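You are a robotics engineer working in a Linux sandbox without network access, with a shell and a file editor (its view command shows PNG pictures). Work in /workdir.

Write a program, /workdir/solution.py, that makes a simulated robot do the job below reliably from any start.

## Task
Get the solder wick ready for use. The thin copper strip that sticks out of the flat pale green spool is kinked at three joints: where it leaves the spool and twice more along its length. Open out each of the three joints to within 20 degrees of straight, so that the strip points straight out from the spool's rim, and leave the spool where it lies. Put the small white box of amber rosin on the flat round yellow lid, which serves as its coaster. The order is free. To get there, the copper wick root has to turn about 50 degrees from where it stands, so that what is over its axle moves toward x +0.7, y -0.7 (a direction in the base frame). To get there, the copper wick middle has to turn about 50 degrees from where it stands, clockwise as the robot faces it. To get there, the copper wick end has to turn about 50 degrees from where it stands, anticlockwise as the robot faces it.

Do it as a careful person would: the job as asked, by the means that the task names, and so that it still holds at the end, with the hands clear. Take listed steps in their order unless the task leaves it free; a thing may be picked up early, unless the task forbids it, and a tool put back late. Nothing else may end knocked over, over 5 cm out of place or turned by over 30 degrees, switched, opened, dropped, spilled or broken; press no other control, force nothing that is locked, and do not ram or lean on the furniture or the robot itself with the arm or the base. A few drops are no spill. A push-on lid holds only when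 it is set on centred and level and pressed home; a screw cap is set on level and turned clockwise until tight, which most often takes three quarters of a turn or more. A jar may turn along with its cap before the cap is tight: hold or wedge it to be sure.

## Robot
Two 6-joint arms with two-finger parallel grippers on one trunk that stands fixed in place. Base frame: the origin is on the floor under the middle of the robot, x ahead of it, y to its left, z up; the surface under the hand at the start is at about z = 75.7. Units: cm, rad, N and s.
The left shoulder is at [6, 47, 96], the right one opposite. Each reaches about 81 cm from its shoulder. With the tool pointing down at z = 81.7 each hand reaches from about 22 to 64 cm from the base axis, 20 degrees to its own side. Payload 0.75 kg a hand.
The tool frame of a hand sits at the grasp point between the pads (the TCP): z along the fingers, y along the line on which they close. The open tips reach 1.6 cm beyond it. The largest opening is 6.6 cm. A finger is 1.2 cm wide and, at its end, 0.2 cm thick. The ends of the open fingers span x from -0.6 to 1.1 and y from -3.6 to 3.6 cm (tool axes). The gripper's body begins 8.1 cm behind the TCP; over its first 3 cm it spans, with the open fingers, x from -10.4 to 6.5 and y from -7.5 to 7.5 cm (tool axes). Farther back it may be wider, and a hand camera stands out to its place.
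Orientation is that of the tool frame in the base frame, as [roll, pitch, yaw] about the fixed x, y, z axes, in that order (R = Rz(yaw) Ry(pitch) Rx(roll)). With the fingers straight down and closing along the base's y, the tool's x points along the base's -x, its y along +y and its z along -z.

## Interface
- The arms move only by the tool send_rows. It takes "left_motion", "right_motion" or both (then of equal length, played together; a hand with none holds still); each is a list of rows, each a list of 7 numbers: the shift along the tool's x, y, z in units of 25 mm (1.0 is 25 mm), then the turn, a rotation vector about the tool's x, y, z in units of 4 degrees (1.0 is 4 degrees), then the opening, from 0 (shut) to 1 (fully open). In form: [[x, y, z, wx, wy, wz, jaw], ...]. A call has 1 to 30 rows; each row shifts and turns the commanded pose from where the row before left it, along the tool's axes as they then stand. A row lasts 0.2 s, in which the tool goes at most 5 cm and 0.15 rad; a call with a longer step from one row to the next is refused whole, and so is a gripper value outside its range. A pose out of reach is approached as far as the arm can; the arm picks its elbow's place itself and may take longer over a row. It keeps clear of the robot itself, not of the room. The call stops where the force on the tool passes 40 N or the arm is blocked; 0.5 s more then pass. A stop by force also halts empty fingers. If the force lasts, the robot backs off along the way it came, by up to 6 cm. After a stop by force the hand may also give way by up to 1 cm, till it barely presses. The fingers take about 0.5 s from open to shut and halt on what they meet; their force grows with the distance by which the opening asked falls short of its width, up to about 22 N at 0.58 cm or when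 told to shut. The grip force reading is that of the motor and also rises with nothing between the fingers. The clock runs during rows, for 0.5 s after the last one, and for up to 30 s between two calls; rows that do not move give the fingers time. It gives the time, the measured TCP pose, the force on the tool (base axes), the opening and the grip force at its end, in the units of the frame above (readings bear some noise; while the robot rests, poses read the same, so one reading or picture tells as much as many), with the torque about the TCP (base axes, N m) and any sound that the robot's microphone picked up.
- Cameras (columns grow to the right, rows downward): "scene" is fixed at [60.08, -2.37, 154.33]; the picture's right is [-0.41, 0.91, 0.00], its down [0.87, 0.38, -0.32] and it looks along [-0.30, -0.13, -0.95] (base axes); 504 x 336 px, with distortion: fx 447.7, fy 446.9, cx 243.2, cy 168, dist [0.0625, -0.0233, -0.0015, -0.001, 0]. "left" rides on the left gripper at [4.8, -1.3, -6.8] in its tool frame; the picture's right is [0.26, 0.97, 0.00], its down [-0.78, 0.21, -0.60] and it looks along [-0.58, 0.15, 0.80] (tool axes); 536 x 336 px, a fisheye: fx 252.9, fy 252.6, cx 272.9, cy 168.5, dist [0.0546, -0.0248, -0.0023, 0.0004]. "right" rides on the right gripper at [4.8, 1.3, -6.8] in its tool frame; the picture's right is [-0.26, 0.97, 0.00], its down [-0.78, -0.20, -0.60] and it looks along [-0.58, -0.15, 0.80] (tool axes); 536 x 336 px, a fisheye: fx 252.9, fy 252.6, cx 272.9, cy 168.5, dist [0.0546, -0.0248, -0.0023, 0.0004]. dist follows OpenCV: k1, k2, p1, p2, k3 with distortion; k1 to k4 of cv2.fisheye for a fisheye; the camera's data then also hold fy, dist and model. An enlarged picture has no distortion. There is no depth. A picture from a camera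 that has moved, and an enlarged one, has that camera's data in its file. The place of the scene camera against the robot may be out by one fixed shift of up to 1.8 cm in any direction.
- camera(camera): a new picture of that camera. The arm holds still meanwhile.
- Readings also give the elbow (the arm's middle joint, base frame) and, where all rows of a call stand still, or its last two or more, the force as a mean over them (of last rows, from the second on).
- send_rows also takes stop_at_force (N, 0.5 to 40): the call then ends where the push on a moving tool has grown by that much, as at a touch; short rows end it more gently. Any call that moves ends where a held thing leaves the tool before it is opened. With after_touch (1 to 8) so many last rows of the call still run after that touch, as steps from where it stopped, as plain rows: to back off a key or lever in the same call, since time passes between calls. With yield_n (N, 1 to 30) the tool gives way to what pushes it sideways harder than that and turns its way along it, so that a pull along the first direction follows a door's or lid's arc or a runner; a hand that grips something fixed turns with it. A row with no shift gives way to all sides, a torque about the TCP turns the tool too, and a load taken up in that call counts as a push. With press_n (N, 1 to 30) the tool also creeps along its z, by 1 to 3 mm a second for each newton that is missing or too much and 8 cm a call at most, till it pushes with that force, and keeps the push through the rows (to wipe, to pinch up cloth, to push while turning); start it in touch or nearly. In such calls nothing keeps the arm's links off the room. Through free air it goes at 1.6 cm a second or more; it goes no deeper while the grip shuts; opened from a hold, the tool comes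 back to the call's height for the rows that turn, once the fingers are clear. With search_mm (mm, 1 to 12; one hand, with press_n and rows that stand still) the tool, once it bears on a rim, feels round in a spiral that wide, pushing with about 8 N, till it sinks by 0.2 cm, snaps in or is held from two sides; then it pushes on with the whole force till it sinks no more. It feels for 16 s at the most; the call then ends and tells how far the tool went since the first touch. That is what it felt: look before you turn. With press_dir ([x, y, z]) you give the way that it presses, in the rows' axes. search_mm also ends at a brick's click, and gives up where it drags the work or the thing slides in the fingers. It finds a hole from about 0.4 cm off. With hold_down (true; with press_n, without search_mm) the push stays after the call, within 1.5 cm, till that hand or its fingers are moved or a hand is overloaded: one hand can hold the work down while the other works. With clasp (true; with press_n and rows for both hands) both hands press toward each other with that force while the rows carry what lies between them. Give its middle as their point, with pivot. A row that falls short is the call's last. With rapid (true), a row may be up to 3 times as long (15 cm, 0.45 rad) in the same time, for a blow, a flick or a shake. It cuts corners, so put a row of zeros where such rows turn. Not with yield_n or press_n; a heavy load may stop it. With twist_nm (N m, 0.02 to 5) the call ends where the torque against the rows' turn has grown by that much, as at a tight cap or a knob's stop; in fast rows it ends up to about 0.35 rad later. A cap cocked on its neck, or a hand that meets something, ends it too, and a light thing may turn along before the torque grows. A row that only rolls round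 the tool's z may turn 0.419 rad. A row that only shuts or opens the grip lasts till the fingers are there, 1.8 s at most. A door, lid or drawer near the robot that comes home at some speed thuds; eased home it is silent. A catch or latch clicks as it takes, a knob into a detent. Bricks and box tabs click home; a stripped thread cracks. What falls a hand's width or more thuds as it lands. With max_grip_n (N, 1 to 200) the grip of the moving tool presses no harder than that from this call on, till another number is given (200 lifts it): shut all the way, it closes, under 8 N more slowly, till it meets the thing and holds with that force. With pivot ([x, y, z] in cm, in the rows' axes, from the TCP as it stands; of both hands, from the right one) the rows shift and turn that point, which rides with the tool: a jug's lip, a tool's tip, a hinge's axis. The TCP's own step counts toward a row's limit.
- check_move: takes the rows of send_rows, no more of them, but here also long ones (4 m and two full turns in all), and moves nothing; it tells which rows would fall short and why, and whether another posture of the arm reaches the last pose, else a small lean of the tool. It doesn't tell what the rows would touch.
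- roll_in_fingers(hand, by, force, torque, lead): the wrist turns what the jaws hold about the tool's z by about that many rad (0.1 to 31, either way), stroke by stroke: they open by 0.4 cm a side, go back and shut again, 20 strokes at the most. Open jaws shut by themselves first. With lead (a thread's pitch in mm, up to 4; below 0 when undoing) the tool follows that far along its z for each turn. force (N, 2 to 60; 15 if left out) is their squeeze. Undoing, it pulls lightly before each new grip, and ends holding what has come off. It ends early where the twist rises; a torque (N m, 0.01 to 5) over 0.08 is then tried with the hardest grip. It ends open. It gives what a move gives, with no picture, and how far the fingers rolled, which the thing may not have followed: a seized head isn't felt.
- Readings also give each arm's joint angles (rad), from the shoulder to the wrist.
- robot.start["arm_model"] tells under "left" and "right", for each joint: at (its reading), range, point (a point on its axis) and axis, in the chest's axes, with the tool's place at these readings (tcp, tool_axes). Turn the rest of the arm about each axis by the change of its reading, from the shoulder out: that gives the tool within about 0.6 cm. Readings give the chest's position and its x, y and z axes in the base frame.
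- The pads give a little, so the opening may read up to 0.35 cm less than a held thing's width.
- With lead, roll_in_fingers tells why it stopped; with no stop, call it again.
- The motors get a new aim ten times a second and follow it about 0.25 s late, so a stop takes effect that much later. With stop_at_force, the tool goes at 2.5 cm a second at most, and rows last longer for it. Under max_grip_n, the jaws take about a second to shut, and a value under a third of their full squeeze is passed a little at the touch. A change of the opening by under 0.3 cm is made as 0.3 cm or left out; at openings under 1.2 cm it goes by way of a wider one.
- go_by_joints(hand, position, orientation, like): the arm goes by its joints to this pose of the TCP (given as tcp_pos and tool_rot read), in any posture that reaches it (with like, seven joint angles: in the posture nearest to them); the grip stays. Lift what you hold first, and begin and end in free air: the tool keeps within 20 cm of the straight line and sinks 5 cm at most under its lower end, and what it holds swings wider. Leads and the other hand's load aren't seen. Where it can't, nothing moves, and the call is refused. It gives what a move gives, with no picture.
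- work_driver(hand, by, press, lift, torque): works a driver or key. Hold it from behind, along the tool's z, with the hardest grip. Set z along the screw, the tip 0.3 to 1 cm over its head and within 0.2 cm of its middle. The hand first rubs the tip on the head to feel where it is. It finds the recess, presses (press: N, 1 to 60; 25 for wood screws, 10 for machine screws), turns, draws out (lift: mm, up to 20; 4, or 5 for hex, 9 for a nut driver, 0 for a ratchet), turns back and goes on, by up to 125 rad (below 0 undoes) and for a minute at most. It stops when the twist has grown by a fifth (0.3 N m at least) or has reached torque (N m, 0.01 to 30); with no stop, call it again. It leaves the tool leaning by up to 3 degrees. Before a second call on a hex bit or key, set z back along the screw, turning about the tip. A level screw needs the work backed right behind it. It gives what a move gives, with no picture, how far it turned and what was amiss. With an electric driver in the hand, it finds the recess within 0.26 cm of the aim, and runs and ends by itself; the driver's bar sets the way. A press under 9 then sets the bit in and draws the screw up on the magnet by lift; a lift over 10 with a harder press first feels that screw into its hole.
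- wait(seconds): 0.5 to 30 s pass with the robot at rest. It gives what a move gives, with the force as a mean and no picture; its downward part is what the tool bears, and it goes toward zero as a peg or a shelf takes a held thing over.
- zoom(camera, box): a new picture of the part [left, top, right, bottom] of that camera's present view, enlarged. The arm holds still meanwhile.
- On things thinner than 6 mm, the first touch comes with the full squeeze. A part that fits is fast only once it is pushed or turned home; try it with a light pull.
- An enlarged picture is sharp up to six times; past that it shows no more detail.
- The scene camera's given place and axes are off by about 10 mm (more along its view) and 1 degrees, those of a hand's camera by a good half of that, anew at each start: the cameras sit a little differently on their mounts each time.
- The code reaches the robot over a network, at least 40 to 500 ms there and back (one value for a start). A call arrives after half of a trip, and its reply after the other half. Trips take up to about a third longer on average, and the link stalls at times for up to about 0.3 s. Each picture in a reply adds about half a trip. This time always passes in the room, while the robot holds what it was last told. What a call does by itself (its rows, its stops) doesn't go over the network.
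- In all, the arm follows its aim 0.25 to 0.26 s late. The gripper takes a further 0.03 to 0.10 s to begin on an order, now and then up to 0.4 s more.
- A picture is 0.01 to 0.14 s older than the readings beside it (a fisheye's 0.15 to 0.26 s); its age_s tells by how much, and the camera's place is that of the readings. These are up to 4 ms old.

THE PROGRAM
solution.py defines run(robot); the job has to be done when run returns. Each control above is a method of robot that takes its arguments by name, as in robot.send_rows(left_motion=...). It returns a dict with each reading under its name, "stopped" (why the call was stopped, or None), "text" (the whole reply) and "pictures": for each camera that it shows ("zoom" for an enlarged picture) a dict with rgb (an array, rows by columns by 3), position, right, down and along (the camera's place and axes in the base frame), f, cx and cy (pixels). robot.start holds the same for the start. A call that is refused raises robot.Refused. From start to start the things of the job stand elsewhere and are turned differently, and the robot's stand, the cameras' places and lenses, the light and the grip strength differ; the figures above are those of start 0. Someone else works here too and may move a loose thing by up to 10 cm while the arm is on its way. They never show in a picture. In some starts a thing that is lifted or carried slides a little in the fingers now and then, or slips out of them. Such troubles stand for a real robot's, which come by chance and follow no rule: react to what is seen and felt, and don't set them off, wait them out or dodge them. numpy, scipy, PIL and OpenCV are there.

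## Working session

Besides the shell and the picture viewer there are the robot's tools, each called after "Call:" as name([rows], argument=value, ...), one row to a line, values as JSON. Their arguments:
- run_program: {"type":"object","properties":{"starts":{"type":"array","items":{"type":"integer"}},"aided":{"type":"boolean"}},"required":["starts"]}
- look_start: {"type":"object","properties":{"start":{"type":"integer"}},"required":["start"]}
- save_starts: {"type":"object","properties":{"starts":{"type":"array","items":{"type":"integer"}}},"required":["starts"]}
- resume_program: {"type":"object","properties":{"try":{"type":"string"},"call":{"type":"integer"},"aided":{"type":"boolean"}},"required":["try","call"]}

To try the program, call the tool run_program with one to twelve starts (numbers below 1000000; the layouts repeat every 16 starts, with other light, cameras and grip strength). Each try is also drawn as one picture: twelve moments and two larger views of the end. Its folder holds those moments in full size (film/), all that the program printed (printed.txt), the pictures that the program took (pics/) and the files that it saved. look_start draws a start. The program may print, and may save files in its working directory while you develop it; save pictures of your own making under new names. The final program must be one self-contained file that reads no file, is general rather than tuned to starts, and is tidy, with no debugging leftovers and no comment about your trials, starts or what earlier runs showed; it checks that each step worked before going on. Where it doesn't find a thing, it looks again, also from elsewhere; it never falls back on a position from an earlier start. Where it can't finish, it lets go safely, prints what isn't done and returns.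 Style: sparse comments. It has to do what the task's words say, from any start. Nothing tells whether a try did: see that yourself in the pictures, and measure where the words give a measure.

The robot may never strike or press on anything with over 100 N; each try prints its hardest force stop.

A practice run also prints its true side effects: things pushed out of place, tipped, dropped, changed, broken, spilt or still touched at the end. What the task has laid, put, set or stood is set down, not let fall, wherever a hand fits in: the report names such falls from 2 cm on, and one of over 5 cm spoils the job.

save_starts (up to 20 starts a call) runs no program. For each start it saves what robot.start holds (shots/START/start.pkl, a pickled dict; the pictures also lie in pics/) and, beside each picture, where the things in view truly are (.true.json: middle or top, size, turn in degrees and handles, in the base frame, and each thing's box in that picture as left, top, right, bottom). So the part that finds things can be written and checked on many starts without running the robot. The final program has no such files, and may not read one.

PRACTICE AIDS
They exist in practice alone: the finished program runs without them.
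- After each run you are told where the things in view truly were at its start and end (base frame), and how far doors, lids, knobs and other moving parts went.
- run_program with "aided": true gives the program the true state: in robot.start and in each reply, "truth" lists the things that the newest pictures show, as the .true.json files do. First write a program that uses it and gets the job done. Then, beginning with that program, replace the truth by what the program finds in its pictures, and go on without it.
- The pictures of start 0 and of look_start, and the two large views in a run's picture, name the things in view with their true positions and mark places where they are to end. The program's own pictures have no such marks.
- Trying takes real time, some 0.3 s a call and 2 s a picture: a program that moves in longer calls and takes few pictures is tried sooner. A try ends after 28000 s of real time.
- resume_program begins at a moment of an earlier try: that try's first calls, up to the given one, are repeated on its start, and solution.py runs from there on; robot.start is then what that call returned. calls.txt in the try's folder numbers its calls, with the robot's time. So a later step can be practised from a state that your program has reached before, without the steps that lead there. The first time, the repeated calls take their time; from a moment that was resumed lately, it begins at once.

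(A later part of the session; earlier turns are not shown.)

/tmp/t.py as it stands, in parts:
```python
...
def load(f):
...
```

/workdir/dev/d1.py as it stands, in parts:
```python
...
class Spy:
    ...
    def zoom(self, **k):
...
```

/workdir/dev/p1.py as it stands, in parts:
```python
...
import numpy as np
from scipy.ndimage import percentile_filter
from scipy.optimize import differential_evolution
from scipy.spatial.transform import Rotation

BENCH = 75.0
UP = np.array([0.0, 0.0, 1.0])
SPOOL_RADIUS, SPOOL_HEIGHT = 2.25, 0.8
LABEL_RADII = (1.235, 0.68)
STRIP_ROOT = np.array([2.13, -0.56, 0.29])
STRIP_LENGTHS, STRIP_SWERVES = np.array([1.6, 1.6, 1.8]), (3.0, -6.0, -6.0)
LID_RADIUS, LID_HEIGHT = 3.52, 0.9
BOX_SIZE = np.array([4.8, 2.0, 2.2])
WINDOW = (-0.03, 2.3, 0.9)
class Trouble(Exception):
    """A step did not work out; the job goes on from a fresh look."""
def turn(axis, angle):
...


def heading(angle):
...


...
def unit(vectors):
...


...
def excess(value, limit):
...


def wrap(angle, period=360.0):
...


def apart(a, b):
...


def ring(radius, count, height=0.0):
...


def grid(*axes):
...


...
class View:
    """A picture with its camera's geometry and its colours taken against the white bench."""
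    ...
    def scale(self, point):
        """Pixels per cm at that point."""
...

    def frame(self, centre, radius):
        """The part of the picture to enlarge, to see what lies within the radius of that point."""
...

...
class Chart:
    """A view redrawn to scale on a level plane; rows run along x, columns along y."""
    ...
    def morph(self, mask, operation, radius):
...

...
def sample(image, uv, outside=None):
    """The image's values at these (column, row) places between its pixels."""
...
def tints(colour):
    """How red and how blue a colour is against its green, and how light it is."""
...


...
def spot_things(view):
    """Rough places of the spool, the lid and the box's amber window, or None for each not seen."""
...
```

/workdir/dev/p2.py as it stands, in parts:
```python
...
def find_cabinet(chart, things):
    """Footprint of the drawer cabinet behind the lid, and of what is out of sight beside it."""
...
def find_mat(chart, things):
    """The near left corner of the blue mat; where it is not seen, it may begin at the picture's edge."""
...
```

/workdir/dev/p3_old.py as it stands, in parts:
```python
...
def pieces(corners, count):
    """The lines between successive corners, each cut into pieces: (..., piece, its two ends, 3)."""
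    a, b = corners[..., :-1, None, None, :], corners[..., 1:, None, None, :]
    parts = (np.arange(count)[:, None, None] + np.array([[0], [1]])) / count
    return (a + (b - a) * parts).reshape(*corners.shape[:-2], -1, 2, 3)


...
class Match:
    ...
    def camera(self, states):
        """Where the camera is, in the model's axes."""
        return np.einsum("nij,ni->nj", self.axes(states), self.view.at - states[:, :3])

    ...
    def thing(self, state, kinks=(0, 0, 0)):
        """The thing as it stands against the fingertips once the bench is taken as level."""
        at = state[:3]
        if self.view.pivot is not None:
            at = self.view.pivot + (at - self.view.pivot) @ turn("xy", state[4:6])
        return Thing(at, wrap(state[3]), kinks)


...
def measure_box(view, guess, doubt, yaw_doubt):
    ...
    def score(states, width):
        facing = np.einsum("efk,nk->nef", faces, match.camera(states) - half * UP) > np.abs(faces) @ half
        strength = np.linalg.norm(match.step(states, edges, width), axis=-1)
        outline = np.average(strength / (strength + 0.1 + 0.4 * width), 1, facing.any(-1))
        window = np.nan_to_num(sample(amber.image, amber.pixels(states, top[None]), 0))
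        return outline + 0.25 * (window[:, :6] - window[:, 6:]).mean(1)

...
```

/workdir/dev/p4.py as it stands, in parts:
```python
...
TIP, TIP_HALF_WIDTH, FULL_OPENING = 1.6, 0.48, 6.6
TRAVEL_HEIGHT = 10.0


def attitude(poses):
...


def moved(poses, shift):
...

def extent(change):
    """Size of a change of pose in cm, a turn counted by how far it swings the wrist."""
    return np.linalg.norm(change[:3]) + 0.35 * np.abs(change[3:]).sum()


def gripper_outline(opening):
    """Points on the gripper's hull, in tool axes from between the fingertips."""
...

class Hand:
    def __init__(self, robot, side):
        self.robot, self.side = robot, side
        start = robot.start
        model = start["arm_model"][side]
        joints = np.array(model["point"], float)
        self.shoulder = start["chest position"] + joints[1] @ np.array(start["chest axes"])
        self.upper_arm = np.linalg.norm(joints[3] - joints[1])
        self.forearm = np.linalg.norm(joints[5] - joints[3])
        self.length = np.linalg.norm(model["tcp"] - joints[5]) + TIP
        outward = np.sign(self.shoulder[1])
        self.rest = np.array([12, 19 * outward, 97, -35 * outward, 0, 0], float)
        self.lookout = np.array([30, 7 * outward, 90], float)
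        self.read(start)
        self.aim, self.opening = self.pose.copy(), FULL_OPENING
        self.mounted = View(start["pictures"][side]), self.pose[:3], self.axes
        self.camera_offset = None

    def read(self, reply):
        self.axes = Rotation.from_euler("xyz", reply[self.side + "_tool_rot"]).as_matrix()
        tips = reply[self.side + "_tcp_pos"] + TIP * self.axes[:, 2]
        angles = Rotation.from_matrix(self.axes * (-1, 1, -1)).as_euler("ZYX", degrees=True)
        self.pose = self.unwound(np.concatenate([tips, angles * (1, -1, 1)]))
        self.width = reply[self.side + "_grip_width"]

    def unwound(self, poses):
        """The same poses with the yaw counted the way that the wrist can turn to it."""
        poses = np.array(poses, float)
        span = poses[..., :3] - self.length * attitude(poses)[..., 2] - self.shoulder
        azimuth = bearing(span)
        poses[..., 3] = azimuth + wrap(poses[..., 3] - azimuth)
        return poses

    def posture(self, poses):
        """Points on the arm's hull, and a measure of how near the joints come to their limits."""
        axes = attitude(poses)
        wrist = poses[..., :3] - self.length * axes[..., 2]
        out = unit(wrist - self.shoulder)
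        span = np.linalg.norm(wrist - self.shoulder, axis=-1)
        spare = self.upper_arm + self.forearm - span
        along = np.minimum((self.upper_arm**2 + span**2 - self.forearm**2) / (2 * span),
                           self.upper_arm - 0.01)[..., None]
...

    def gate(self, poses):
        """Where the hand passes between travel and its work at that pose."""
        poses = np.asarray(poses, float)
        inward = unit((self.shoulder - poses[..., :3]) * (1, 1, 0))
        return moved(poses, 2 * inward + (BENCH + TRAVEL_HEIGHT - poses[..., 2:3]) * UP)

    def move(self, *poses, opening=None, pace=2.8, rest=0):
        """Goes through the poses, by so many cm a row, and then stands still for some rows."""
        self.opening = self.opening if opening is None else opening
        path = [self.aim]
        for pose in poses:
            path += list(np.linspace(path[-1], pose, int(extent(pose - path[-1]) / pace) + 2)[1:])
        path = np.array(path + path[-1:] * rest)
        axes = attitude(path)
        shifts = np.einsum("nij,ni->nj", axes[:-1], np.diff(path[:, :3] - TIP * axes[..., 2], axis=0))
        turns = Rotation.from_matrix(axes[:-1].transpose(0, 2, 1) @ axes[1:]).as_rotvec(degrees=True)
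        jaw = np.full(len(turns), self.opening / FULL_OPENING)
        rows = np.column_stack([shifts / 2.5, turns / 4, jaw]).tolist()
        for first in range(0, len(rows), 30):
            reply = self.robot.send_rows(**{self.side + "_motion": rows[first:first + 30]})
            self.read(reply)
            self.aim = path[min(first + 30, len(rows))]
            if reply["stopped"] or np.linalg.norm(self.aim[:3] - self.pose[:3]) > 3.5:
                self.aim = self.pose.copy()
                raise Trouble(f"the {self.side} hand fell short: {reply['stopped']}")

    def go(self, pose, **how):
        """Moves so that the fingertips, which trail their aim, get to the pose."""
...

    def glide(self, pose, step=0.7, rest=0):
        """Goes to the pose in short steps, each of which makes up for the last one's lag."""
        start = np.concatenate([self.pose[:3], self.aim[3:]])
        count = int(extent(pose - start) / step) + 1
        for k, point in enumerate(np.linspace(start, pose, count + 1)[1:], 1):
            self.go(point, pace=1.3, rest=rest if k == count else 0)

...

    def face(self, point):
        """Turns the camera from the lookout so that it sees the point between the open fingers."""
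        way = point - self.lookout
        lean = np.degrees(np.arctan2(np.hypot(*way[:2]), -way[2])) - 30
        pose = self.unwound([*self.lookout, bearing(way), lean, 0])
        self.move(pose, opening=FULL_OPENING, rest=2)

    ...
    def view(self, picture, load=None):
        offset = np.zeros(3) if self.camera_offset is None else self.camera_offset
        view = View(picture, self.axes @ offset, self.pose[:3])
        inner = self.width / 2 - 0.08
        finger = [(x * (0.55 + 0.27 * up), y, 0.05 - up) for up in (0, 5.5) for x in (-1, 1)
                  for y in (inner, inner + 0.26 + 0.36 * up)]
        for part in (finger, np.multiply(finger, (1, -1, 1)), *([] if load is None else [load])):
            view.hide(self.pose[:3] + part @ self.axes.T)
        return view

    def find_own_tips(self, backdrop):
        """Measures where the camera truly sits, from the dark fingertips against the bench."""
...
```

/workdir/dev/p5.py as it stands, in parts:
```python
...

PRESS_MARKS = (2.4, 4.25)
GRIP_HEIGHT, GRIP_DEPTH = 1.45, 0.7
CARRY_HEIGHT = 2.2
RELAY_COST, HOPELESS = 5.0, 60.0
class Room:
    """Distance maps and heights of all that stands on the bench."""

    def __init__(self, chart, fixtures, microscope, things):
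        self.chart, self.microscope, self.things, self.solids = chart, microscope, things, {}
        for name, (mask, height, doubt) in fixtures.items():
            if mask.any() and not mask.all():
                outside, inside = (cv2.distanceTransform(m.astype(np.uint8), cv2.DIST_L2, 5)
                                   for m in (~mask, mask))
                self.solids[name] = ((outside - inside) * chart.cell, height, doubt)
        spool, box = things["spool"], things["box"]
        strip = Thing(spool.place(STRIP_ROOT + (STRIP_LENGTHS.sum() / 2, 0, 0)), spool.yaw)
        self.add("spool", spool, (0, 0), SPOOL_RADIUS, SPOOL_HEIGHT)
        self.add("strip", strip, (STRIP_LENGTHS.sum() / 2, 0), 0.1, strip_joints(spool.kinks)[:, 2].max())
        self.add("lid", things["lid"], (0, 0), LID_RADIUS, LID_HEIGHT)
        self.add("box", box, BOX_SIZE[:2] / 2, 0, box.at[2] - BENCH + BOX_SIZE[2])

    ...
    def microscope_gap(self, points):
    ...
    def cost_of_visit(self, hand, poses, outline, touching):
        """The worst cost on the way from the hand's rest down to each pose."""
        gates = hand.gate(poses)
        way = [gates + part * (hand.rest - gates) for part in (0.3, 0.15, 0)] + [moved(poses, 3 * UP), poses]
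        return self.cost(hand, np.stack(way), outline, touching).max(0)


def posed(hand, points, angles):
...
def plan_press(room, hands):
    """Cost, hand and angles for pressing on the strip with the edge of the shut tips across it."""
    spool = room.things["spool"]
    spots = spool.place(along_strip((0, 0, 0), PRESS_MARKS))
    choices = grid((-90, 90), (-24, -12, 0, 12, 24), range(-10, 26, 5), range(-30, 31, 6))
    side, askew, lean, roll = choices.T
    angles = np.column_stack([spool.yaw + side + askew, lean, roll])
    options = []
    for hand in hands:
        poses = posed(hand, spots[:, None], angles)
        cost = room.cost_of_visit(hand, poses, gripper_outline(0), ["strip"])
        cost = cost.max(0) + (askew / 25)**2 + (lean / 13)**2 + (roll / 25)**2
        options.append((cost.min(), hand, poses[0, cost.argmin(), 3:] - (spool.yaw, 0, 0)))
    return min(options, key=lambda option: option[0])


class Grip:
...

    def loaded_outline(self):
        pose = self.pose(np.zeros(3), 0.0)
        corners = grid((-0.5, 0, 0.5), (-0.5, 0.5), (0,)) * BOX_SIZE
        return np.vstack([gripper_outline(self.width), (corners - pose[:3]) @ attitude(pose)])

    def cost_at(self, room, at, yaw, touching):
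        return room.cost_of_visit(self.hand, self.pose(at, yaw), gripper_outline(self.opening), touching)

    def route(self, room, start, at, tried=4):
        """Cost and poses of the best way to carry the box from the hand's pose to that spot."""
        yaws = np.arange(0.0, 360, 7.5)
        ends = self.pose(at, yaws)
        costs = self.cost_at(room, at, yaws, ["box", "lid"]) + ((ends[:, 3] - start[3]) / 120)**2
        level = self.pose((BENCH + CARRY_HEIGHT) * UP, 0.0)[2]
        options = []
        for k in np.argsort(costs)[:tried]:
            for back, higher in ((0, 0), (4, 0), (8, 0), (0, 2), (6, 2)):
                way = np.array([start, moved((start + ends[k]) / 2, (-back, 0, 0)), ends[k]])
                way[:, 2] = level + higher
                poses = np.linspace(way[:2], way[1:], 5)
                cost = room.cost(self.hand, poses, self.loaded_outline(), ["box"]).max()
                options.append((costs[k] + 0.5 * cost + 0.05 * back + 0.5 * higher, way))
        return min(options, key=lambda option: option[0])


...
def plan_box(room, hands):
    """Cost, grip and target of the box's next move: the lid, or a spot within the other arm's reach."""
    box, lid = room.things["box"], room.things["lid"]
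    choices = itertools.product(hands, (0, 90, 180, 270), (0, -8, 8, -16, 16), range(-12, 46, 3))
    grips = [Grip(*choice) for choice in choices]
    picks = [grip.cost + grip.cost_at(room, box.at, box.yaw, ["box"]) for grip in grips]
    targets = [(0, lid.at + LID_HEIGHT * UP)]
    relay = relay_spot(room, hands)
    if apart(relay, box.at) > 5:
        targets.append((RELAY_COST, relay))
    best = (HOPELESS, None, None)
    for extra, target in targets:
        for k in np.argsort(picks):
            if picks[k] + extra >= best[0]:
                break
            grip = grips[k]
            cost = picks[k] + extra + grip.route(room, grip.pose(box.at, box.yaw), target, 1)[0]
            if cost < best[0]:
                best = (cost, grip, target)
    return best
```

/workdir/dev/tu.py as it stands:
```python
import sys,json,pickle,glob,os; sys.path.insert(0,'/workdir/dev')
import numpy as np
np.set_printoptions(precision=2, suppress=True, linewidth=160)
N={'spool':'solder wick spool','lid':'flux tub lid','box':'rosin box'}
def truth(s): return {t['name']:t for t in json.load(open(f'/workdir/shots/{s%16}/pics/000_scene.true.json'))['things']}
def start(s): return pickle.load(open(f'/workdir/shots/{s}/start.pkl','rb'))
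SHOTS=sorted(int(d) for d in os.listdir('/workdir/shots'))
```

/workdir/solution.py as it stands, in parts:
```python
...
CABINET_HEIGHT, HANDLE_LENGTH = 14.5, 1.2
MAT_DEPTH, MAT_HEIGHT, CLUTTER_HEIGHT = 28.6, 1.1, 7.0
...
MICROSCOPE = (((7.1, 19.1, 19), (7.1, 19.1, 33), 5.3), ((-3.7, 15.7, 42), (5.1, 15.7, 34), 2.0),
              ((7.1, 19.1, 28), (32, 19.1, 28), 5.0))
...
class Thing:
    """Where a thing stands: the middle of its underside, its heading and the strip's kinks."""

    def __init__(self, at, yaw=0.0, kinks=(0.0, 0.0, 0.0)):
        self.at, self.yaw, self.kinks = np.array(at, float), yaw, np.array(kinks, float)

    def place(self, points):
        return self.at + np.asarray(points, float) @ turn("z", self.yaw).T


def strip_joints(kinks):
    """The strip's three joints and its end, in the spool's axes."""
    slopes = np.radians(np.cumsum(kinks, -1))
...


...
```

View /tmp/a.png

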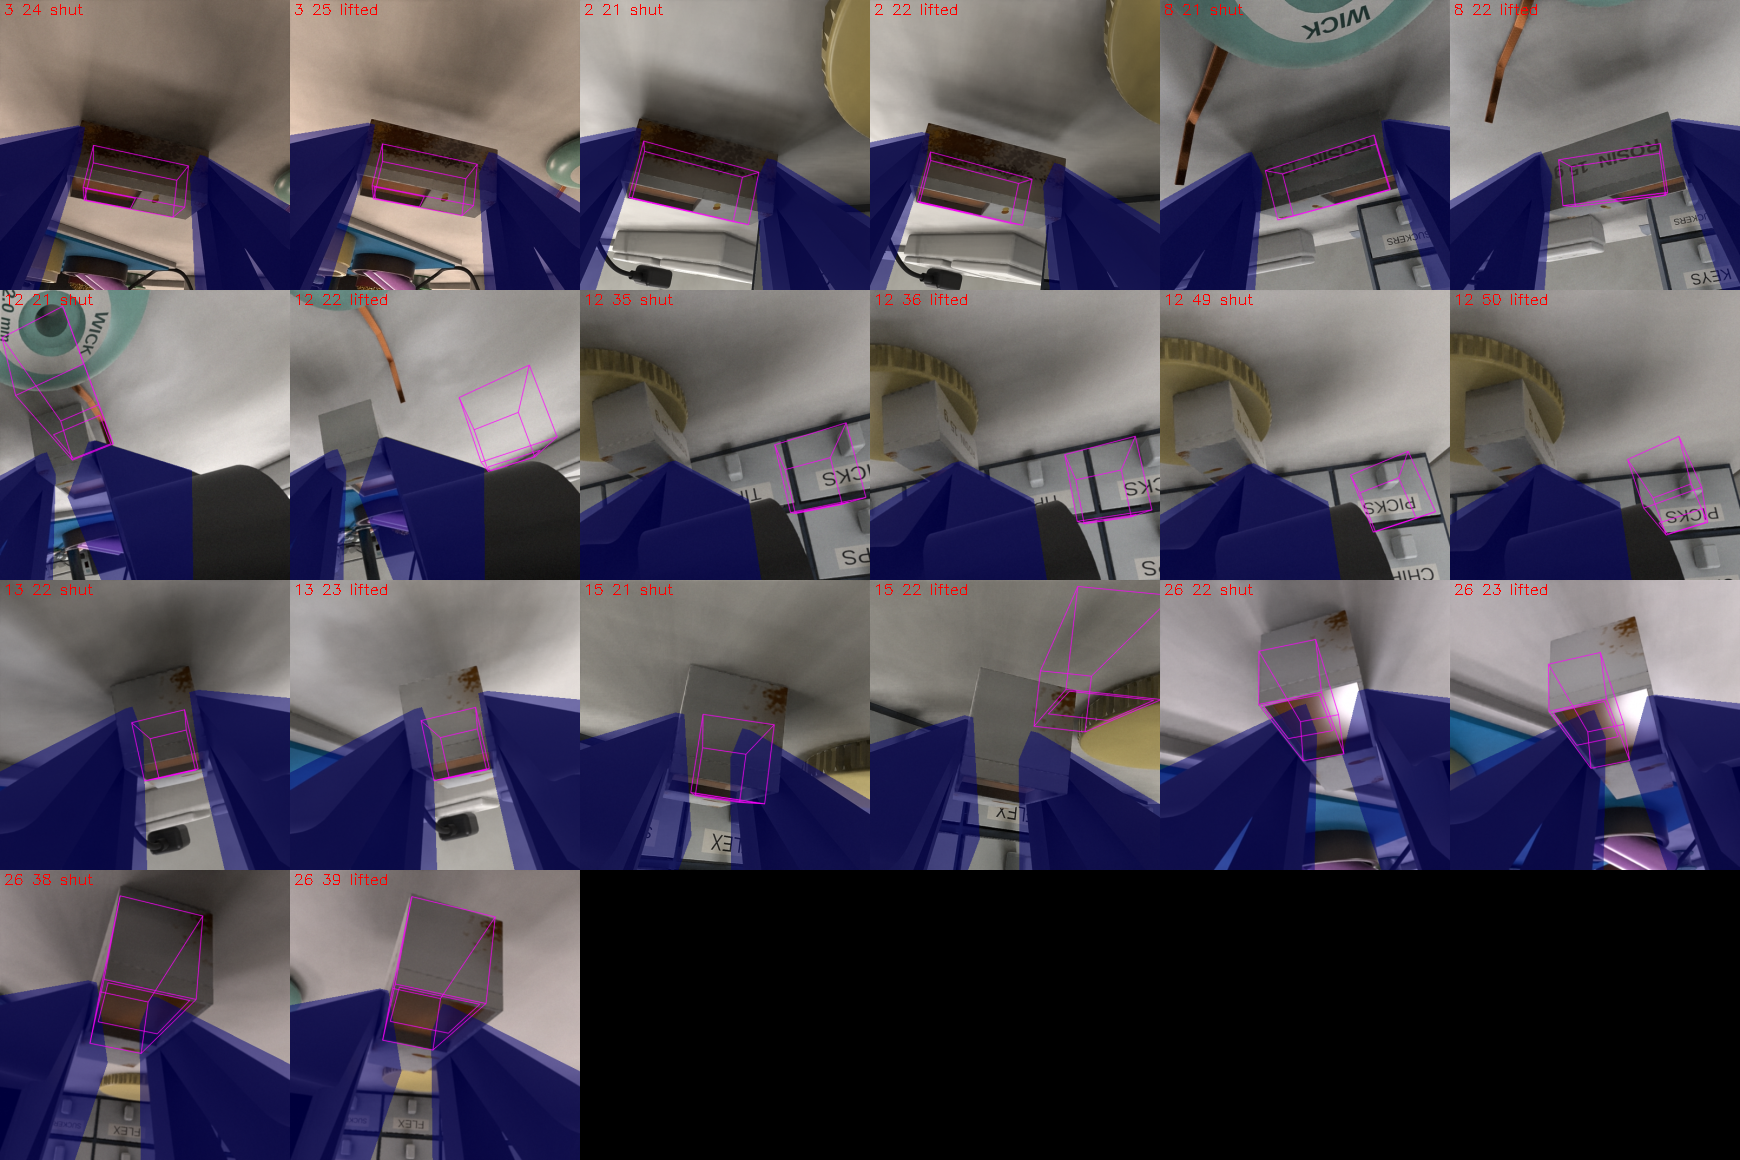

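```bash
cd /workdir/dev; cat > p3.py <<'EOF'


# ---------------------------------------------------------------- things
# A thing is measured by laying a model of its edges over the picture. A state of the model is
# [x, y, z, yaw, tilt about x, tilt about y]; the tilts take up the error of a hand's readings.

class Thing:
    """Where a thing stands: the middle of its underside, its heading and the strip's kinks."""

    def __init__(self, at, yaw=0.0, kinks=(0.0, 0.0, 0.0), clarity=1.0):
        self.at, self.yaw = np.array(at, float), yaw
        self.kinks, self.clarity = np.array(kinks, float), clarity

    def place(self, points):
        return self.at + np.asarray(points, float) @ turn("z", self.yaw).T


def strip_joints(kinks):
    """The strip's three joints and its end, in the spool's axes."""
    kinks = np.asarray(kinks, float)
    joints, axes = [STRIP_ROOT + 0 * kinks], np.eye(3)
    for length, swerve, kink in zip(STRIP_LENGTHS, STRIP_SWERVES, kinks.T):
        axes = axes @ turn("ZY", np.stack(np.broadcast_arrays(swerve, -kink), -1))
        joints.append(joints[-1] + length * axes[..., 0])
    return np.stack(joints, -2)


def along_strip(kinks, lengths):
    joints, marks = strip_joints(kinks), np.cumsum([0, *STRIP_LENGTHS])
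    return np.stack([np.interp(lengths, marks, joints[:, k]) for k in range(3)], -1)


def pieces(corners, count):
    """The lines between successive corners, each cut into pieces: (..., piece, its two ends, 3)."""
    a, b = corners[..., :-1, None, None, :], corners[..., 1:, None, None, :]
    parts = (np.arange(count)[:, None, None] + np.array([[0], [1]])) / count
    return (a + (b - a) * parts).reshape(*corners.shape[:-2], -1, 2, 3)


def circle(radius, height, count=48):
    points = ring(radius * (1 + (np.pi / count)**2 / 3), count, height)
    return pieces(np.vstack([points, points[:1]]), 1)


def search(score, guess, spread, widths, size=150):
    """The best state within three spreads of the guess, by evolution under an ever sharper score."""
    random = np.random.default_rng(0)

    def loss(steps, width):
        return 0.004 * np.sum(steps**2, 1) - score(guess + steps * spread, width)

    steps = random.normal(size=(20 * size, len(guess))).clip(-3, 3) * (spread > 0)
    steps = steps[np.argsort(loss(steps, widths[0]))[:size]]
    for width in np.geomspace(*widths, 100):
        leader = steps[random.integers(size // 3, size=size)]
        a, b = steps[random.integers(size, size=(2, size))]
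        trials = np.clip(steps + random.uniform(0.1, 0.9, (size, 1)) * (leader - steps + a - b), -3, 3)
        old, new = loss(steps, width), loss(trials, width)
        steps = np.where((new < old)[:, None], trials, steps)[np.argsort(np.minimum(old, new))]
    return guess + steps[0] * spread


class Match:
    """Reads an image along the edges of a model, for many states at once."""

    def __init__(self, view, image, guess):
        self.view, self.guess, self.scale = view, guess, view.scale(guess.at)
        self.image = np.array(image, np.float32)
        self.image[view.hidden > 0] = np.nan

    @staticmethod
    def axes(states):
        return turn("zxy", states[:, 3:6])

    def camera(self, states):
        """Where the camera is, in the model's axes."""
        return np.einsum("nij,ni->nj", self.axes(states), self.view.at - states[:, :3])

    def pixels(self, states, points):
        points = points.reshape(len(points), -1, 3) @ self.axes(states).transpose(0, 2, 1)
        return self.view.pixels(states[:, None, :3] + points)

    def read(self, states, points):
        return sample(self.image, self.pixels(states, points[None]), np.nan)

    def beside(self, states, edges, *offsets):
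        """The image's mean along each edge, at each of these distances to its left."""
        ends = self.pixels(states, edges if edges.ndim == 4 else edges[None])
        a, run = ends[:, ::2], ends[:, 1::2] - ends[:, ::2]
        points = a + run * np.array([1 / 6, 1 / 2, 5 / 6])[:, None, None, None]
        left = unit(run)[..., ::-1] * (self.scale, -self.scale)
        return [sample(self.image, points + offset * left, np.nan).mean(0) for offset in offsets]

    def step(self, states, edges, width):
        width = max(width, 1.2 / self.scale)
        left, right = self.beside(states, edges, width, -width)
        return np.nan_to_num(left - right)

    def fit(self, score, doubt, yaw_doubt, blur):
        loose = self.view.pivot is not None
        spread = np.array([doubt, doubt, min(doubt, 0.7) * loose, yaw_doubt, 3.5 * loose, 3.5 * loose])
        return search(score, np.array([*self.guess.at, self.guess.yaw, 0, 0]), spread, (blur, 0.035))[None]

    def thing(self, state, *strip):
        """The thing as it stands against the fingertips once the bench is taken as level."""
        at = state[:3]
        if self.view.pivot is not None:
            at = self.view.pivot + (at - self.view.pivot) @ turn("xy", state[4:6])
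        return Thing(at, wrap(state[3]), *strip)


def measure_lid(view, guess, doubt, _):
    match = Match(view, np.clip(tints(view.colour)[1] / -0.5, 0, 1), guess)
    foot, top = circle(LID_RADIUS, 0.05), circle(LID_RADIUS - 0.05, LID_HEIGHT - 0.03)

    def outline(states):
        near = match.camera(states) @ foot.mean(1).T > LID_RADIUS**2
        return np.where(near[..., None, None], foot, top)

    best = match.fit(lambda states, width: match.step(states, outline(states), width).mean(1), doubt, 0, 0.5)
    steps = np.subtract(*match.beside(best, outline(best), 0.2, -0.2))
    steps = steps[np.isfinite(steps)]
    return match.thing(best[0]) if len(steps) > 14 and np.mean(steps > 0.25) > 0.65 else None


def measure_box(view, guess, doubt, yaw_doubt):
    match = Match(view, np.log(view.colour), guess)
    half = BOX_SIZE / 2
    edges, faces = [], []
    for axis, first, second in itertools.product(range(3), (-1, 1), (-1, 1)):
        normals = np.roll(np.eye(3), -axis, 0)[1:] * [[first], [second]]
        ends = (normals.sum(0) + np.outer((-1, 1), np.eye(3)[axis]) + UP) * half
        count = round(BOX_SIZE[axis] / 0.7)
        edges.append(pieces(ends, count))
        faces += [normals] * count
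    edges, faces = np.vstack(edges), np.array(faces)
    near, far, side = WINDOW
    rim = np.array([(near, -side), (far, -side), (far, side), (near, side), (near, -side)])
    rim = pieces(np.column_stack([rim, np.full(5, BOX_SIZE[2])]), 3)
    window = grid((0.4, 1.15, 1.9), (-0.5, 0, 0.5), [BOX_SIZE[2]])
    cover = grid((-0.2, -1.1, -1.9), (-0.6, 0, 0.6), [BOX_SIZE[2]])

    def amber(states):
        inside = match.read(states, window)
        return np.nan_to_num(np.clip((inside[..., 0] - inside[..., 1]) / 0.5, 0, 1)).mean(1)

    def score(states, width):
        facing = np.einsum("efk,nk->nef", faces, match.camera(states) - half * UP) > np.abs(faces) @ half
        strength = np.linalg.norm(match.step(states, edges, width), axis=-1)
        outline = np.average(strength / (strength + 0.1 + 0.4 * width), 1, facing.any(-1))
        recess = -match.step(states, rim, width)[..., 2]
        recess = np.maximum(recess, -0.4 * recess)  # glare can make the rosin lighter than its rim
        white = np.nan_to_num(np.clip(1 - 2 * np.ptp(match.read(states, cover), axis=-1), 0, 1)).mean(1)
        return outline + 0.5 * (recess / (recess + 0.25)).mean(1) + 0.2 * (amber(states) + white)

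    best = match.fit(score, doubt, yaw_doubt, 0.2)
    return match.thing(best[0]) if score(best, 0.06) > 1.15 and amber(best) > 0.15 else None


def measure_spool(view, guess, doubt, yaw_doubt):
    red, blue, _ = tints(view.colour)
    label = Match(view, np.clip(red / -0.3, 0, 1), guess)
    outer, inner = (circle(radius, SPOOL_HEIGHT) for radius in LABEL_RADII)
    rims = np.vstack([outer[:, ::-1], inner[::2]])
    best = label.fit(lambda states, width: label.step(states, rims, width).mean(1), doubt, 0, 0.27)
    if label.step(best, rims, 0.06).mean() < 0.3:
        return None
    copper = Match(view, np.clip((red - 0.3 * blue) / 0.6, 0, 1), guess)

    def score(states, width):
        """For states that also hold the slopes of the strip's three pieces."""
        joints = strip_joints(np.diff(states[:, 6:], prepend=0))
        beyond = joints[:, 3:] + (joints[:, 3:] - joints[:, 2:3]) * [[0.05], [0.3]]
        edges = np.concatenate([pieces(joints, 4), beyond[:, None]], 1)
        offsets = (-0.14 - width, -width / 2, width / 2, 0.14 + width)
        out_right, right, left, out_left = copper.beside(states, edges, *offsets)
        ridge = np.nan_to_num((left + right) / 2 - np.maximum(out_left, out_right))
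        return ridge[:, :-1].mean(1) - 0.15 * ridge[:, -1].clip(0) - 0.5 * excess(0, joints[..., 2]).sum(1)

    spread = np.array([0, 0, 0, yaw_doubt, 0, 0, 30, 30, 30])
    state = search(score, np.array([*best[0], 25, 10, 25]), spread, (0.16, 0.1))
    return label.thing(state, np.diff(state[6:], prepend=0), score(state[None], 0.08)[0])


# For each thing: how it is measured, and the middle and radius of what has to be in the picture.
MODELS = {"spool": (measure_spool, (2.3, -0.3, 0.5), 6.3), "lid": (measure_lid, (0, 0, 0.5), 5.0),
          "box": (measure_box, (0, 0, 1.0), 4.2)}


def sight(look, name, guess, doubt, yaw_doubt):
    """Measures the thing in an enlarged picture of its surroundings; None where it is not there."""
    measure, middle, radius = MODELS[name]
    if yaw_doubt > 30:
        middle, radius = (0, 0, middle[2]), radius + middle[0]
    return measure(look(guess.place(middle), radius + doubt), guess, doubt, yaw_doubt)
EOF
python3 - <<'EOF'
s=open('p1.py').read()
s=s.replace("from scipy.ndimage import percentile_filter\nfrom scipy.optimize import differential_evolution\n","")
open('p1.py','w').write(s)

s=open('p4.py').read()
s=s.replace('''def extent(change):''','''def backed(poses, height):
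    """The poses drawn up by that much and back the way they lean, which keeps the work in view."""
    down = attitude(poses)[..., 2]
    return moved(poses, height * (0.7 * down / down[..., 2:] + 0.3 * UP))


def extent(change):''')
s=s.replace("TRAVEL_HEIGHT = 10.0\n","GATE_HEIGHT = 9.0\n")
a=s.index("class Hand:"); b=s.index("    def unwound(")
s=s[:a]+'''class Hand:
    """An arm and its camera. Its places are those of the scene camera: its readings less a shift."""

    def __init__(self, robot, side):
        self.robot, self.side = robot, side
        start = robot.start
        model = start["arm_model"][side]
        joints = np.array(model["point"], float)
        self.shoulder = start["chest position"] + joints[1] @ np.array(start["chest axes"])
        self.upper_arm = np.linalg.norm(joints[3] - joints[1])
        self.forearm = np.linalg.norm(joints[5] - joints[3])
        self.length = np.linalg.norm(model["tcp"] - joints[5]) + TIP
        outward = np.sign(self.shoulder[1])
        self.rest = np.array([12, 19 * outward, 97, -35 * outward, 0, 0], float)
        self.lookout = np.array([30, 7 * outward, 90], float)
        self.shift, self.camera_offset = np.zeros(3), None
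        self.read(start)
        self.aim, self.opening = self.pose.copy(), FULL_OPENING
        self.mounted = View(start["pictures"][side]), self.pose[:3].copy(), self.axes

    def read(self, reply):
        self.axes = Rotation.from_euler("xyz", reply[self.side + "_tool_rot"]).as_matrix()
        tips = reply[self.side + "_tcp_pos"] + TIP * self.axes[:, 2] - self.shift
        angles = Rotation.from_matrix(self.axes * (-1, 1, -1)).as_euler("ZYX", degrees=True)
        self.pose = self.unwound(np.concatenate([tips, angles * (1, -1, 1)]))
        self.width = reply[self.side + "_grip_width"]

    def align(self, error):
        """Takes up the difference between where this hand and the scene camera see a thing."""
        self.shift = self.shift + error
        self.pose, self.aim, self.rest, self.lookout, self.shoulder = (
            moved(place, -error) for place in (self.pose, self.aim, self.rest, self.lookout, self.shoulder))

'''+s[b:]
a=s.index("    def gate("); b=s.index("    def move(")
s=s[:a]+'''    def gate(self, poses):
        """Where the hand passes between travel and its work at that pose."""
        inward = unit((self.shoulder - poses[..., :3]) * (1, 1, 0))
        behind = unit(attitude(poses)[..., 0] * (1, 1, 0))
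        return moved(backed(poses, BENCH + GATE_HEIGHT - poses[..., 2:3]), inward + 1.5 * behind)

'''+s[b:]
a=s.index("    def glide("); b=s.index("    def face(")
s=s[:a]+'''    def glide(self, pose, step=0.7, within=0.6):
        """Goes to the pose in short steps, each of which makes up for the last one's lag."""
        start = np.concatenate([self.pose[:3], self.aim[3:]])
        for point in np.linspace(start, pose, int(extent(pose - start) / step) + 2)[1:]:
            self.go(point, pace=1.3)
        for _ in range(3):
            if np.linalg.norm(pose[:3] - self.pose[:3]) > within:
                self.go(pose, pace=1.3)

    def touch_down(self, pose):
        """Sinks toward the pose, and on below it, till something bears the hand; then lets up."""
        start, step = self.pose[:3], 0.25
        drop, limit = max(start[2] - pose[2], 0.1), self.pose[2] - self.aim[2] + 2.6
        while self.pose[2] > pose[2] - 2.5:
            height = self.pose[2]
            point = start + (pose[:3] - start) * np.clip((start[2] - height + step) / drop, 0, 1)
            point += self.aim[:3] - self.pose[:3]
            self.move(np.array([*point[:2], self.aim[2] - step, *pose[3:]]))
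            lag = self.pose[2] - self.aim[2]
            if height - self.pose[2] > 0.6 * step:
                limit = lag + 0.7
            elif lag > limit:
                self.move(moved(self.aim, 0.7 * UP))
                return
        raise Trouble(f"the {self.side} hand met nothing where it went down")

    def rise(self, height):
        """Goes straight up; the aim has to lead by the joints' friction before the tips follow."""
        goal = self.pose[2] + height
        for _ in range(6):
            if self.pose[2] < goal - 0.3:
                self.move(moved(self.aim, min(goal - self.pose[2] + 0.3, 2) * UP), pace=1)

    def park(self):
        if self.pose[2] < BENCH + GATE_HEIGHT - 2.5:
            self.rise(1.5)
            self.move(moved(self.gate(self.aim), 1.5 * UP), pace=2)
        if extent(self.aim - self.rest) > 0.1:
            self.move(self.rest)

'''+s[b:]
s=s.replace('''view = View(picture, self.axes @ offset, self.pose[:3])''','''view = View(picture, self.axes @ offset - self.shift, self.pose[:3])''')
open('p4.py','w').write(s)

s=open('p5.py').read()
s=s.replace("PRESS_MARKS = (2.4, 4.25)","PRESS_MARKS = (2.1, 3.2, 4.3)")
s=s.replace("CARRY_HEIGHT = 2.2","CARRY_HEIGHT = 2.4")
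a=s.index("    def __init__(self, chart, fixtures"); b=s.index("        spool, box = things[")
s=s[:a]+'''    def __init__(self, chart, cabinet, mat, things):
        self.chart, self.things, self.solids = chart, things, {}
        self.microscope = [(mat + a, mat + b, radius) for a, b, radius in MICROSCOPE]
        beside_mat = chart.points[..., 1] - mat[1]
        self.solids["mat"] = (beside_mat - 1.0, MAT_HEIGHT, 0.0)
        self.solids["clutter"] = (beside_mat + 3.0, CLUTTER_HEIGHT, 0.0)
        if cabinet.any():
            outside, inside = (cv2.distanceTransform(mask.astype(np.uint8), cv2.DIST_L2, 5)
                               for mask in (~cabinet, cabinet))
            self.solids["cabinet"] = ((outside - inside) * chart.cell, CABINET_HEIGHT, 0.5)
'''+s[b:]
s=s.replace("(beside_mat - 1.0, MAT","((beside_mat - 1.0).astype(np.float32), MAT").replace("(beside_mat + 3.0, CLU","((beside_mat + 3.0).astype(np.float32), CLU")
s=s.replace("[moved(poses, 3 * UP), poses]","[backed(poses, 3), poses]")
s=s.replace("spots = spool.place(along_strip((0, 0, 0), PRESS_MARKS))","spots = spool.place(along_strip((0, 0, 0), PRESS_MARKS[::2]))")
s=s.replace('''    """Cost, grip and target of the box's next move: the lid, or a spot within the other arm's reach."""''','''    """Cost, hand, grip and target of the box's next move: to the lid, or within the other arm's reach."""''')
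s=s.replace("best = (HOPELESS, None, None)","best = (HOPELESS, None, None, None)").replace("best = (cost, grip, target)","best = (cost, grip.hand, grip, target)")
open('p5.py','w').write(s)
EOF
cat > p6.py <<'EOF'


# ---------------------------------------------------------------- job

ROUNDS = 16
ANY_YAW = 90.0
MOVED = 3.0
CROWDED = 8.0
CENTRED, ON_LID = 1.1, 2.0
STRAIGHT, FLAT_KINKS = 20.0, np.array([-4.0, 2.0, 0.0])


class Job:
    def __init__(self, robot):
        self.robot = robot
        self.hands = [Hand(robot, side) for side in ("left", "right")]
        self.things, self.fixtures, self.room = {}, None, None
        self.straight_at = None
        self.placings = 0

    def undone(self):
        left = []
        if self.straight_at is None:
            left.append("straighten the strip")
        if self.box_error() > ON_LID:
            left.append("put the box on the lid")
        return left

    def box_error(self):
        return apart(self.things["box"].at, self.things["lid"].at) if self.things else np.inf

    def work(self):
        """Takes stock and does one step; True once nothing is left to do."""
        self.survey()
        box_done = self.box_error() < (CENTRED if self.placings < 2 else ON_LID)
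        if self.straight_at is None:
            cost, hand, angles = self.choose(plan_press)
            if cost < CROWDED or box_done or plan_box(self.room, self.hands)[0] > cost + CROWDED:
                self.straighten(hand, angles)
                return False
        elif box_done:
            return True
        self.move_box(*self.choose(plan_box)[1:])
        return False

    def clear(self):
        """Takes both hands away, the lower one first."""
        for hand in sorted(self.hands, key=lambda hand: hand.pose[2]):
            if hand.opening == 0 and hand.width > 1:
                hand.touch_down(moved(hand.aim, hand.pose[:3] - hand.aim[:3] - 3 * UP))
                hand.move(opening=min(hand.width + 2, FULL_OPENING), rest=3)
            hand.park()

    # ------------------------------------------------------------ looking

    def survey(self):
        self.clear()
        scene = View(self.robot.camera(camera="scene")["pictures"]["scene"])

        def look(centre, radius):
            return View(self.robot.zoom(camera="scene", box=scene.frame(centre, radius))["pictures"]["zoom"])

        before, found, spots = self.things, {}, spot_things(scene)
        for name in MODELS:
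            for spot in (spots[name], before[name].at if name in before else None):
                if spot is not None and found.get(name) is None:
                    found[name] = self.examine(look, name, spot, found)
            found[name] = found.get(name) or self.look_round(name, found)
        self.things = found
        if self.fixtures is None:
            chart = Chart(scene, (47, 0, BENCH), (37, 50), 0.25)
            self.fixtures = chart, find_cabinet(chart, found), find_mat(chart, found)
        spool = found["spool"]
        if self.straight_at is not None and apart(self.straight_at, spool.place(strip_joints((0, 0, 0))[3])) > 2.5:
            self.straight_at = None
        # From above, the kinks cannot be told; a strip not known to lie flat is given its full height.
        spool.kinks = np.array([50, -50, 50]) if self.straight_at is None else FLAT_KINKS
        self.room = Room(*self.fixtures, found)

    @staticmethod
    def examine(look, name, spot, found):
        """Measures a thing of which only the rough place is known."""
        raised = name == "box" and apart(spot, found["lid"].at) < LID_RADIUS + 0.7
        thing = sight(look, name, Thing([*spot[:2], BENCH + LID_HEIGHT * raised]), 1.2, ANY_YAW)
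        if thing is None or thing.clarity < 0.4:
            return None
        raised = name == "box" and apart(thing.at, found["lid"].at) < LID_RADIUS
        thing.at[2] = BENCH + LID_HEIGHT * raised
        return thing

    def look_round(self, name, found):
        """Seeks with the hands' cameras what the scene camera does not show."""
        for hand in self.hands:
            points = grid((45, 58), np.sign(hand.lookout[1]) * np.array([0, 12]), [BENCH])
            if hand.camera_offset is None:
                self.calibrate(hand, found.get("spool"), points[0])
            for point in points:
                hand.face(point)
                picture = self.robot.camera(camera=hand.side)["pictures"][hand.side]
                spot = spot_things(hand.view(picture))[name]
                thing = None if spot is None else self.examine(hand.look, name, spot, found)
                if thing is not None:
                    hand.park()
                    return thing
            hand.park()
        raise Trouble(f"no camera shows the {name}")

    @staticmethod
    def calibrate(hand, spool, backdrop):
        hand.find_own_tips(backdrop)
        seen = spool and sight(hand.look, "spool", spool, 1.8, 5)
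        if seen and apart(seen.at, spool.at) < 1.5 * MOVED:
            hand.align(seen.at - spool.at)

    def choose(self, planner):
        """The planner's choice, made with the chosen hand's camera calibrated."""
        while True:
            plan = planner(self.room, self.hands)
            cost, hand = plan[:2]
            if cost >= HOPELESS:
                raise Trouble("neither hand can get there safely")
            if hand.camera_offset is not None:
                return plan
            self.calibrate(hand, self.things["spool"], self.things["spool"].at)
            hand.park()

    def meet(self, hand, name, pose, opening):
        """Brings the hand to its gate and aligns it on the thing, unless that was moved meanwhile."""
        known = self.things[name]
        hand.move(hand.gate(pose), opening=opening, rest=2)
        seen = sight(hand.look, name, known, 1.1, 6)
        if seen is None or apart(seen.at, known.at) > MOVED:
            raise Trouble(f"the {name} is no longer where it was")
        hand.align(seen.at - known.at)
        return Thing(known.at, seen.yaw if seen.clarity > 0.8 else known.yaw, known.kinks)

    @staticmethod
    def follow(hand, name, known, doubt, look=None):
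        hand.move(rest=1)
        seen = sight(look or hand.look, name, known, doubt, 4)
        if seen is None:
            raise Trouble(f"the {hand.side} camera lost the {name}")
        return seen

    # ------------------------------------------------------------ strip

    def straighten(self, hand, angles):
        """Presses the strip down on the bench, joint by joint, till it is seen to be straight."""
        def pose_at(spool, kinks, mark):
            return posed(hand, spool.place(along_strip(kinks, mark)), angles + (spool.yaw, 0, 0))

        def inspect(spool):
            views = []
            for mark, ahead, height in ((2.6, 0.8, 4.5), (3.6, 2.0, 6.0), (1.6, 0.0, 7.0)):
                pose = pose_at(spool, (0, 0, 0), mark)
                hand.glide(moved(backed(pose, height), ahead * heading(pose[3])), step=3, within=1.0)
                views.append(self.follow(hand, "spool", spool, 0.7))
                if views[-1].clarity > 0.86:
                    break
            spool = max(views, key=lambda seen: seen.clarity)
            if spool.clarity < 0.55:
                raise Trouble("the strip does not show clearly")
            return spool

        spool = self.things["spool"]
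        spool = inspect(self.meet(hand, "spool", pose_at(spool, (0, 0, 0), PRESS_MARKS[1]), 0))
        for _ in range(6):
            if np.abs(spool.kinks - FLAT_KINKS).max() < 12:
                break
            mark = PRESS_MARKS[np.argmax(strip_joints(spool.kinks)[1:, 2] * (3, 1.5, 1))]
            start, end = pose_at(spool, spool.kinks, mark), pose_at(spool, (0, 0, 0), mark)
            hand.glide(moved(start, 1.5 * UP), step=1.5)
            hand.glide(moved(start, 0.5 * UP), within=0.3)
            hand.touch_down(end)
            hand.rise(2)
            spool = inspect(spool)
        if np.abs(spool.kinks).max() > STRAIGHT - 3:
            raise Trouble(f"the strip is still kinked by {np.abs(spool.kinks).max():.0f} degrees")
        self.straight_at = spool.place(strip_joints((0, 0, 0))[3])

    # ------------------------------------------------------------ box

    def move_box(self, hand, grip, target):
        box = self.things["box"]
        box = self.meet(hand, "box", grip.pose(box.at, box.yaw), grip.opening)
        for height in (4.5, 2.8):
            hand.glide(backed(grip.pose(box.at, box.yaw), height), step=2.5)
            box = self.follow(hand, "box", box, 0.5)
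        pick = grip.pose(box.at, box.yaw)
        hand.glide(pick, within=0.3)
        hand.move(opening=0, rest=4)
        if abs(hand.width - grip.width) > 0.45:
            hand.move(opening=grip.opening, rest=3)
            raise Trouble("the fingers did not close on the box")

        way = grip.route(self.room, pick, target)[1]
        hand.rise(way[0, 2] - hand.pose[2])
        self.carry(hand, grip, way[1:])
        end = grip.pose(target, way[2, 3] - grip.across)
        if target[2] > BENCH:
            hand.move(rest=1)
            lid = sight(lambda *area: hand.look(*area, grip.load()), "lid", self.things["lid"], 1.0, 0)
            if lid is None:
                self.carry(hand, grip, way[1::-1])
                self.set_down(hand, grip, pick)
                raise Trouble("the lid is no longer where it was")
            end = moved(end, lid.at - self.things["lid"].at)
            self.placings += 1
        self.set_down(hand, grip, end)

    @staticmethod
    def carry(hand, grip, way):
        for pose in way:
            hand.glide(pose, step=4)
            if hand.width < grip.width - 0.6:
                raise Trouble("the box slipped out of the fingers")

    def set_down(self, hand, grip, pose):
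        self.carry(hand, grip, [np.array([*pose[:2], max(hand.pose[2], pose[2] + 1), *pose[3:]])])
        hand.touch_down(pose)
        hand.move(opening=grip.opening, rest=3)
        hand.glide(backed(pose, 3.5), step=1.5, within=1.0)


def run(robot):
    job = Job(robot)
    for _ in range(ROUNDS):
        try:
            if job.work():
                print("The strip is straight and the box stands on the lid.")
                return
        except (Trouble, robot.Refused) as trouble:
            print(f"Looking again: {trouble}")
    try:
        job.survey()
    except (Trouble, robot.Refused) as trouble:
        print(f"No last look: {trouble}")
    print("Not done:", ", ".join(job.undone()) or "nothing")
EOF
python3 - <<'EOF'
s=open('/workdir/dev/p5.py').read()
a=s.index("    def loaded_outline("); b=s.index("    def cost_at(")
s=s[:a]+'''    def load(self):
        """Points on the hull of the held box, in tool axes, with room for it to slide."""
        pose = self.pose(np.zeros(3), 0.0)
        corners = grid((-0.55, 0, 0.55), (-0.6, 0.6), (-0.1, 1)) * BOX_SIZE
        return (corners - pose[:3]) @ attitude(pose)

'''+s[b:]
s=s.replace('''        options = []
        for k in np.argsort(costs)[:tried]:''','''        outline, options = np.vstack([gripper_outline(self.width), self.load()]), []
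        for k in np.argsort(costs)[:tried]:''').replace("self.loaded_outline(), [","outline, [")
open('/workdir/dev/p5.py','w').write(s)
EOF
cat > t4.py <<'EOF'
from t7 import *
def room_of(s):
    T=truth(s); v=View(start(s)['pictures']['scene']); f=spot_things(v); B=lambda n:np.array([*T[N[n]]['centre'][:2],75])
    sh=(f['lid']-B('lid'))*(1,1,0); v.at-=sh
    th={'spool':Thing(B('spool'),-45,(50,-50,50)),'lid':Thing(B('lid')),'box':Thing(B('box'),T[N['box']]['yaw'])}
    ch=Chart(v,(47,0,75),(37,50),0.25)
    arms=ch.morph(ch.morph((tints(ch.colour)[2]<0.45)&(np.abs(tints(ch.colour)[1])<.1)&ch.seen,cv2.MORPH_OPEN,1.0),cv2.MORPH_DILATE,1.0); ch.seen&=~arms
    return (ch,find_cabinet(ch,th),B('spool')+(-12.9,-19.9,0)),th
if __name__=='__main__':
  for s in eval(sys.argv[1]):
    class R: start=start(s)
    hands=[Hand(R,h) for h in ('left','right')]
    fx,th=room_of(s); room=Room(*fx,th); t=time.time()
    c,h,a=plan_press(room,hands); print(s,'press %.1f'%c,h.side,a+[-45,0,0],end=' | ')
    th['spool'].kinks=np.array([-8,6,2]); room=Room(*fx,th)
    for k in range(2):
        c,h,g,tg=plan_box(room,hands); b=th['box']
        if g is None: print('HOPELESS'); break
        p=g.pose(b.at,b.yaw); rc,way=g.route(room,p,tg)
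        print('box %.1f'%c,g.hand.side,'w',g.width,'lean',g.lean,'yaw %.0f->%.0f'%(p[3],way[2,3]),'skew',wrap(g.across,90),'gap %.1f'%room.microscope_gap(g.hand.posture(p)[0]).min(),'up %.1f'%(way[0,2]-p[2]),'%.1fs'%(time.time()-t))
        if tg[2]>75.5: break
        th['box']=Thing(tg,way[2,3]-g.across); room=Room(*fx,th); print('    ',end='')
EOF
python3 t4.py "range(16)"
```

```text
0 press 0.0 right [45.  0.  0.] | box 3.4 right w 2.0 lean 33 yaw 11->21 skew -16.0 gap 4.6 up 2.4 1.1s
1 press 0.3 right [45.  5. -6.] | box 1.2 right w 2.0 lean 33 yaw 11->38 skew 0.0 gap 6.6 up 2.4 1.0s
2 press 0.9 left [-135.    0.   24.] | box 2.8 left w 4.8 lean 36 yaw -53->-53 skew 0.0 gap 44.3 up 2.4 1.0s
3 press 1.4 right [ 45.  10. -18.] | box 1.7 left w 4.8 lean 30 yaw -57->-52 skew 0.0 gap 37.0 up 2.4 1.6s
4 press 0.0 right [45.  0.  0.] | box 0.7 right w 2.0 lean 30 yaw -48->-0 skew 0.0 gap 11.3 up 2.4 1.3s
5 press 0.2 right [45.  5. -6.] | box 1.7 right w 4.8 lean 30 yaw -16->8 skew 0.0 gap 5.8 up 2.4 1.1s
6 press 0.2 right [ 45.   0. -12.] | box 2.7 left w 2.0 lean 39 yaw -59->-22 skew 0.0 gap 40.5 up 2.4 1.6s
7 press 0.4 right [ 45.   5. -12.] | box 4.1 right w 4.8 lean 36 yaw -57->0 skew 0.0 gap 4.2 up 2.4 1.1s
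8 press 0.0 right [45.  0.  0.] | box 5.0 right w 4.8 lean 36 yaw 20->23 skew 0.0 gap 8.0 up 2.4 1.1s
9 press 0.5 left [-135.    0.   18.] | box 1.8 left w 4.8 lean 33 yaw -16->0 skew 0.0 gap 33.3 up 2.4 1.0s
10 press 0.3 right [45.  0. -6.] | box 5.5 right w 2.0 lean 27 yaw -34->-8 skew 0.0 gap 3.4 up 2.4 1.7s
    box 0.8 left w 2.0 lean 33 yaw -8->-37 skew 0.0 gap 42.1 up 2.4 2.5s
11 press 0.2 right [ 45.   0. -12.] | box 3.5 right w 4.8 lean 36 yaw 19->45 skew 0.0 gap 3.2 up 2.4 1.2s
12 press 0.2 right [45.  5. -6.] | box 1.0 right w 2.0 lean 30 yaw -67->-8 skew 0.0 gap 11.1 up 2.4 1.5s
13 press 1.4 right [ 45.  10. -18.] | box 14.1 right w 2.0 lean 45 yaw -7->29 skew -16.0 gap 0.9 up 2.4 1.7s
14 press 0.5 left [-135.    0.   18.] | box 0.7 left w 2.0 lean 30 yaw 21->-0 skew 0.0 gap 28.5 up 2.4 1.1s
15 press 0.1 left [-135.    0.    6.] | box 4.5 left w 2.0 lean 42 yaw 24->23 skew 0.0 gap 25.4 up 2.4 1.1s
```

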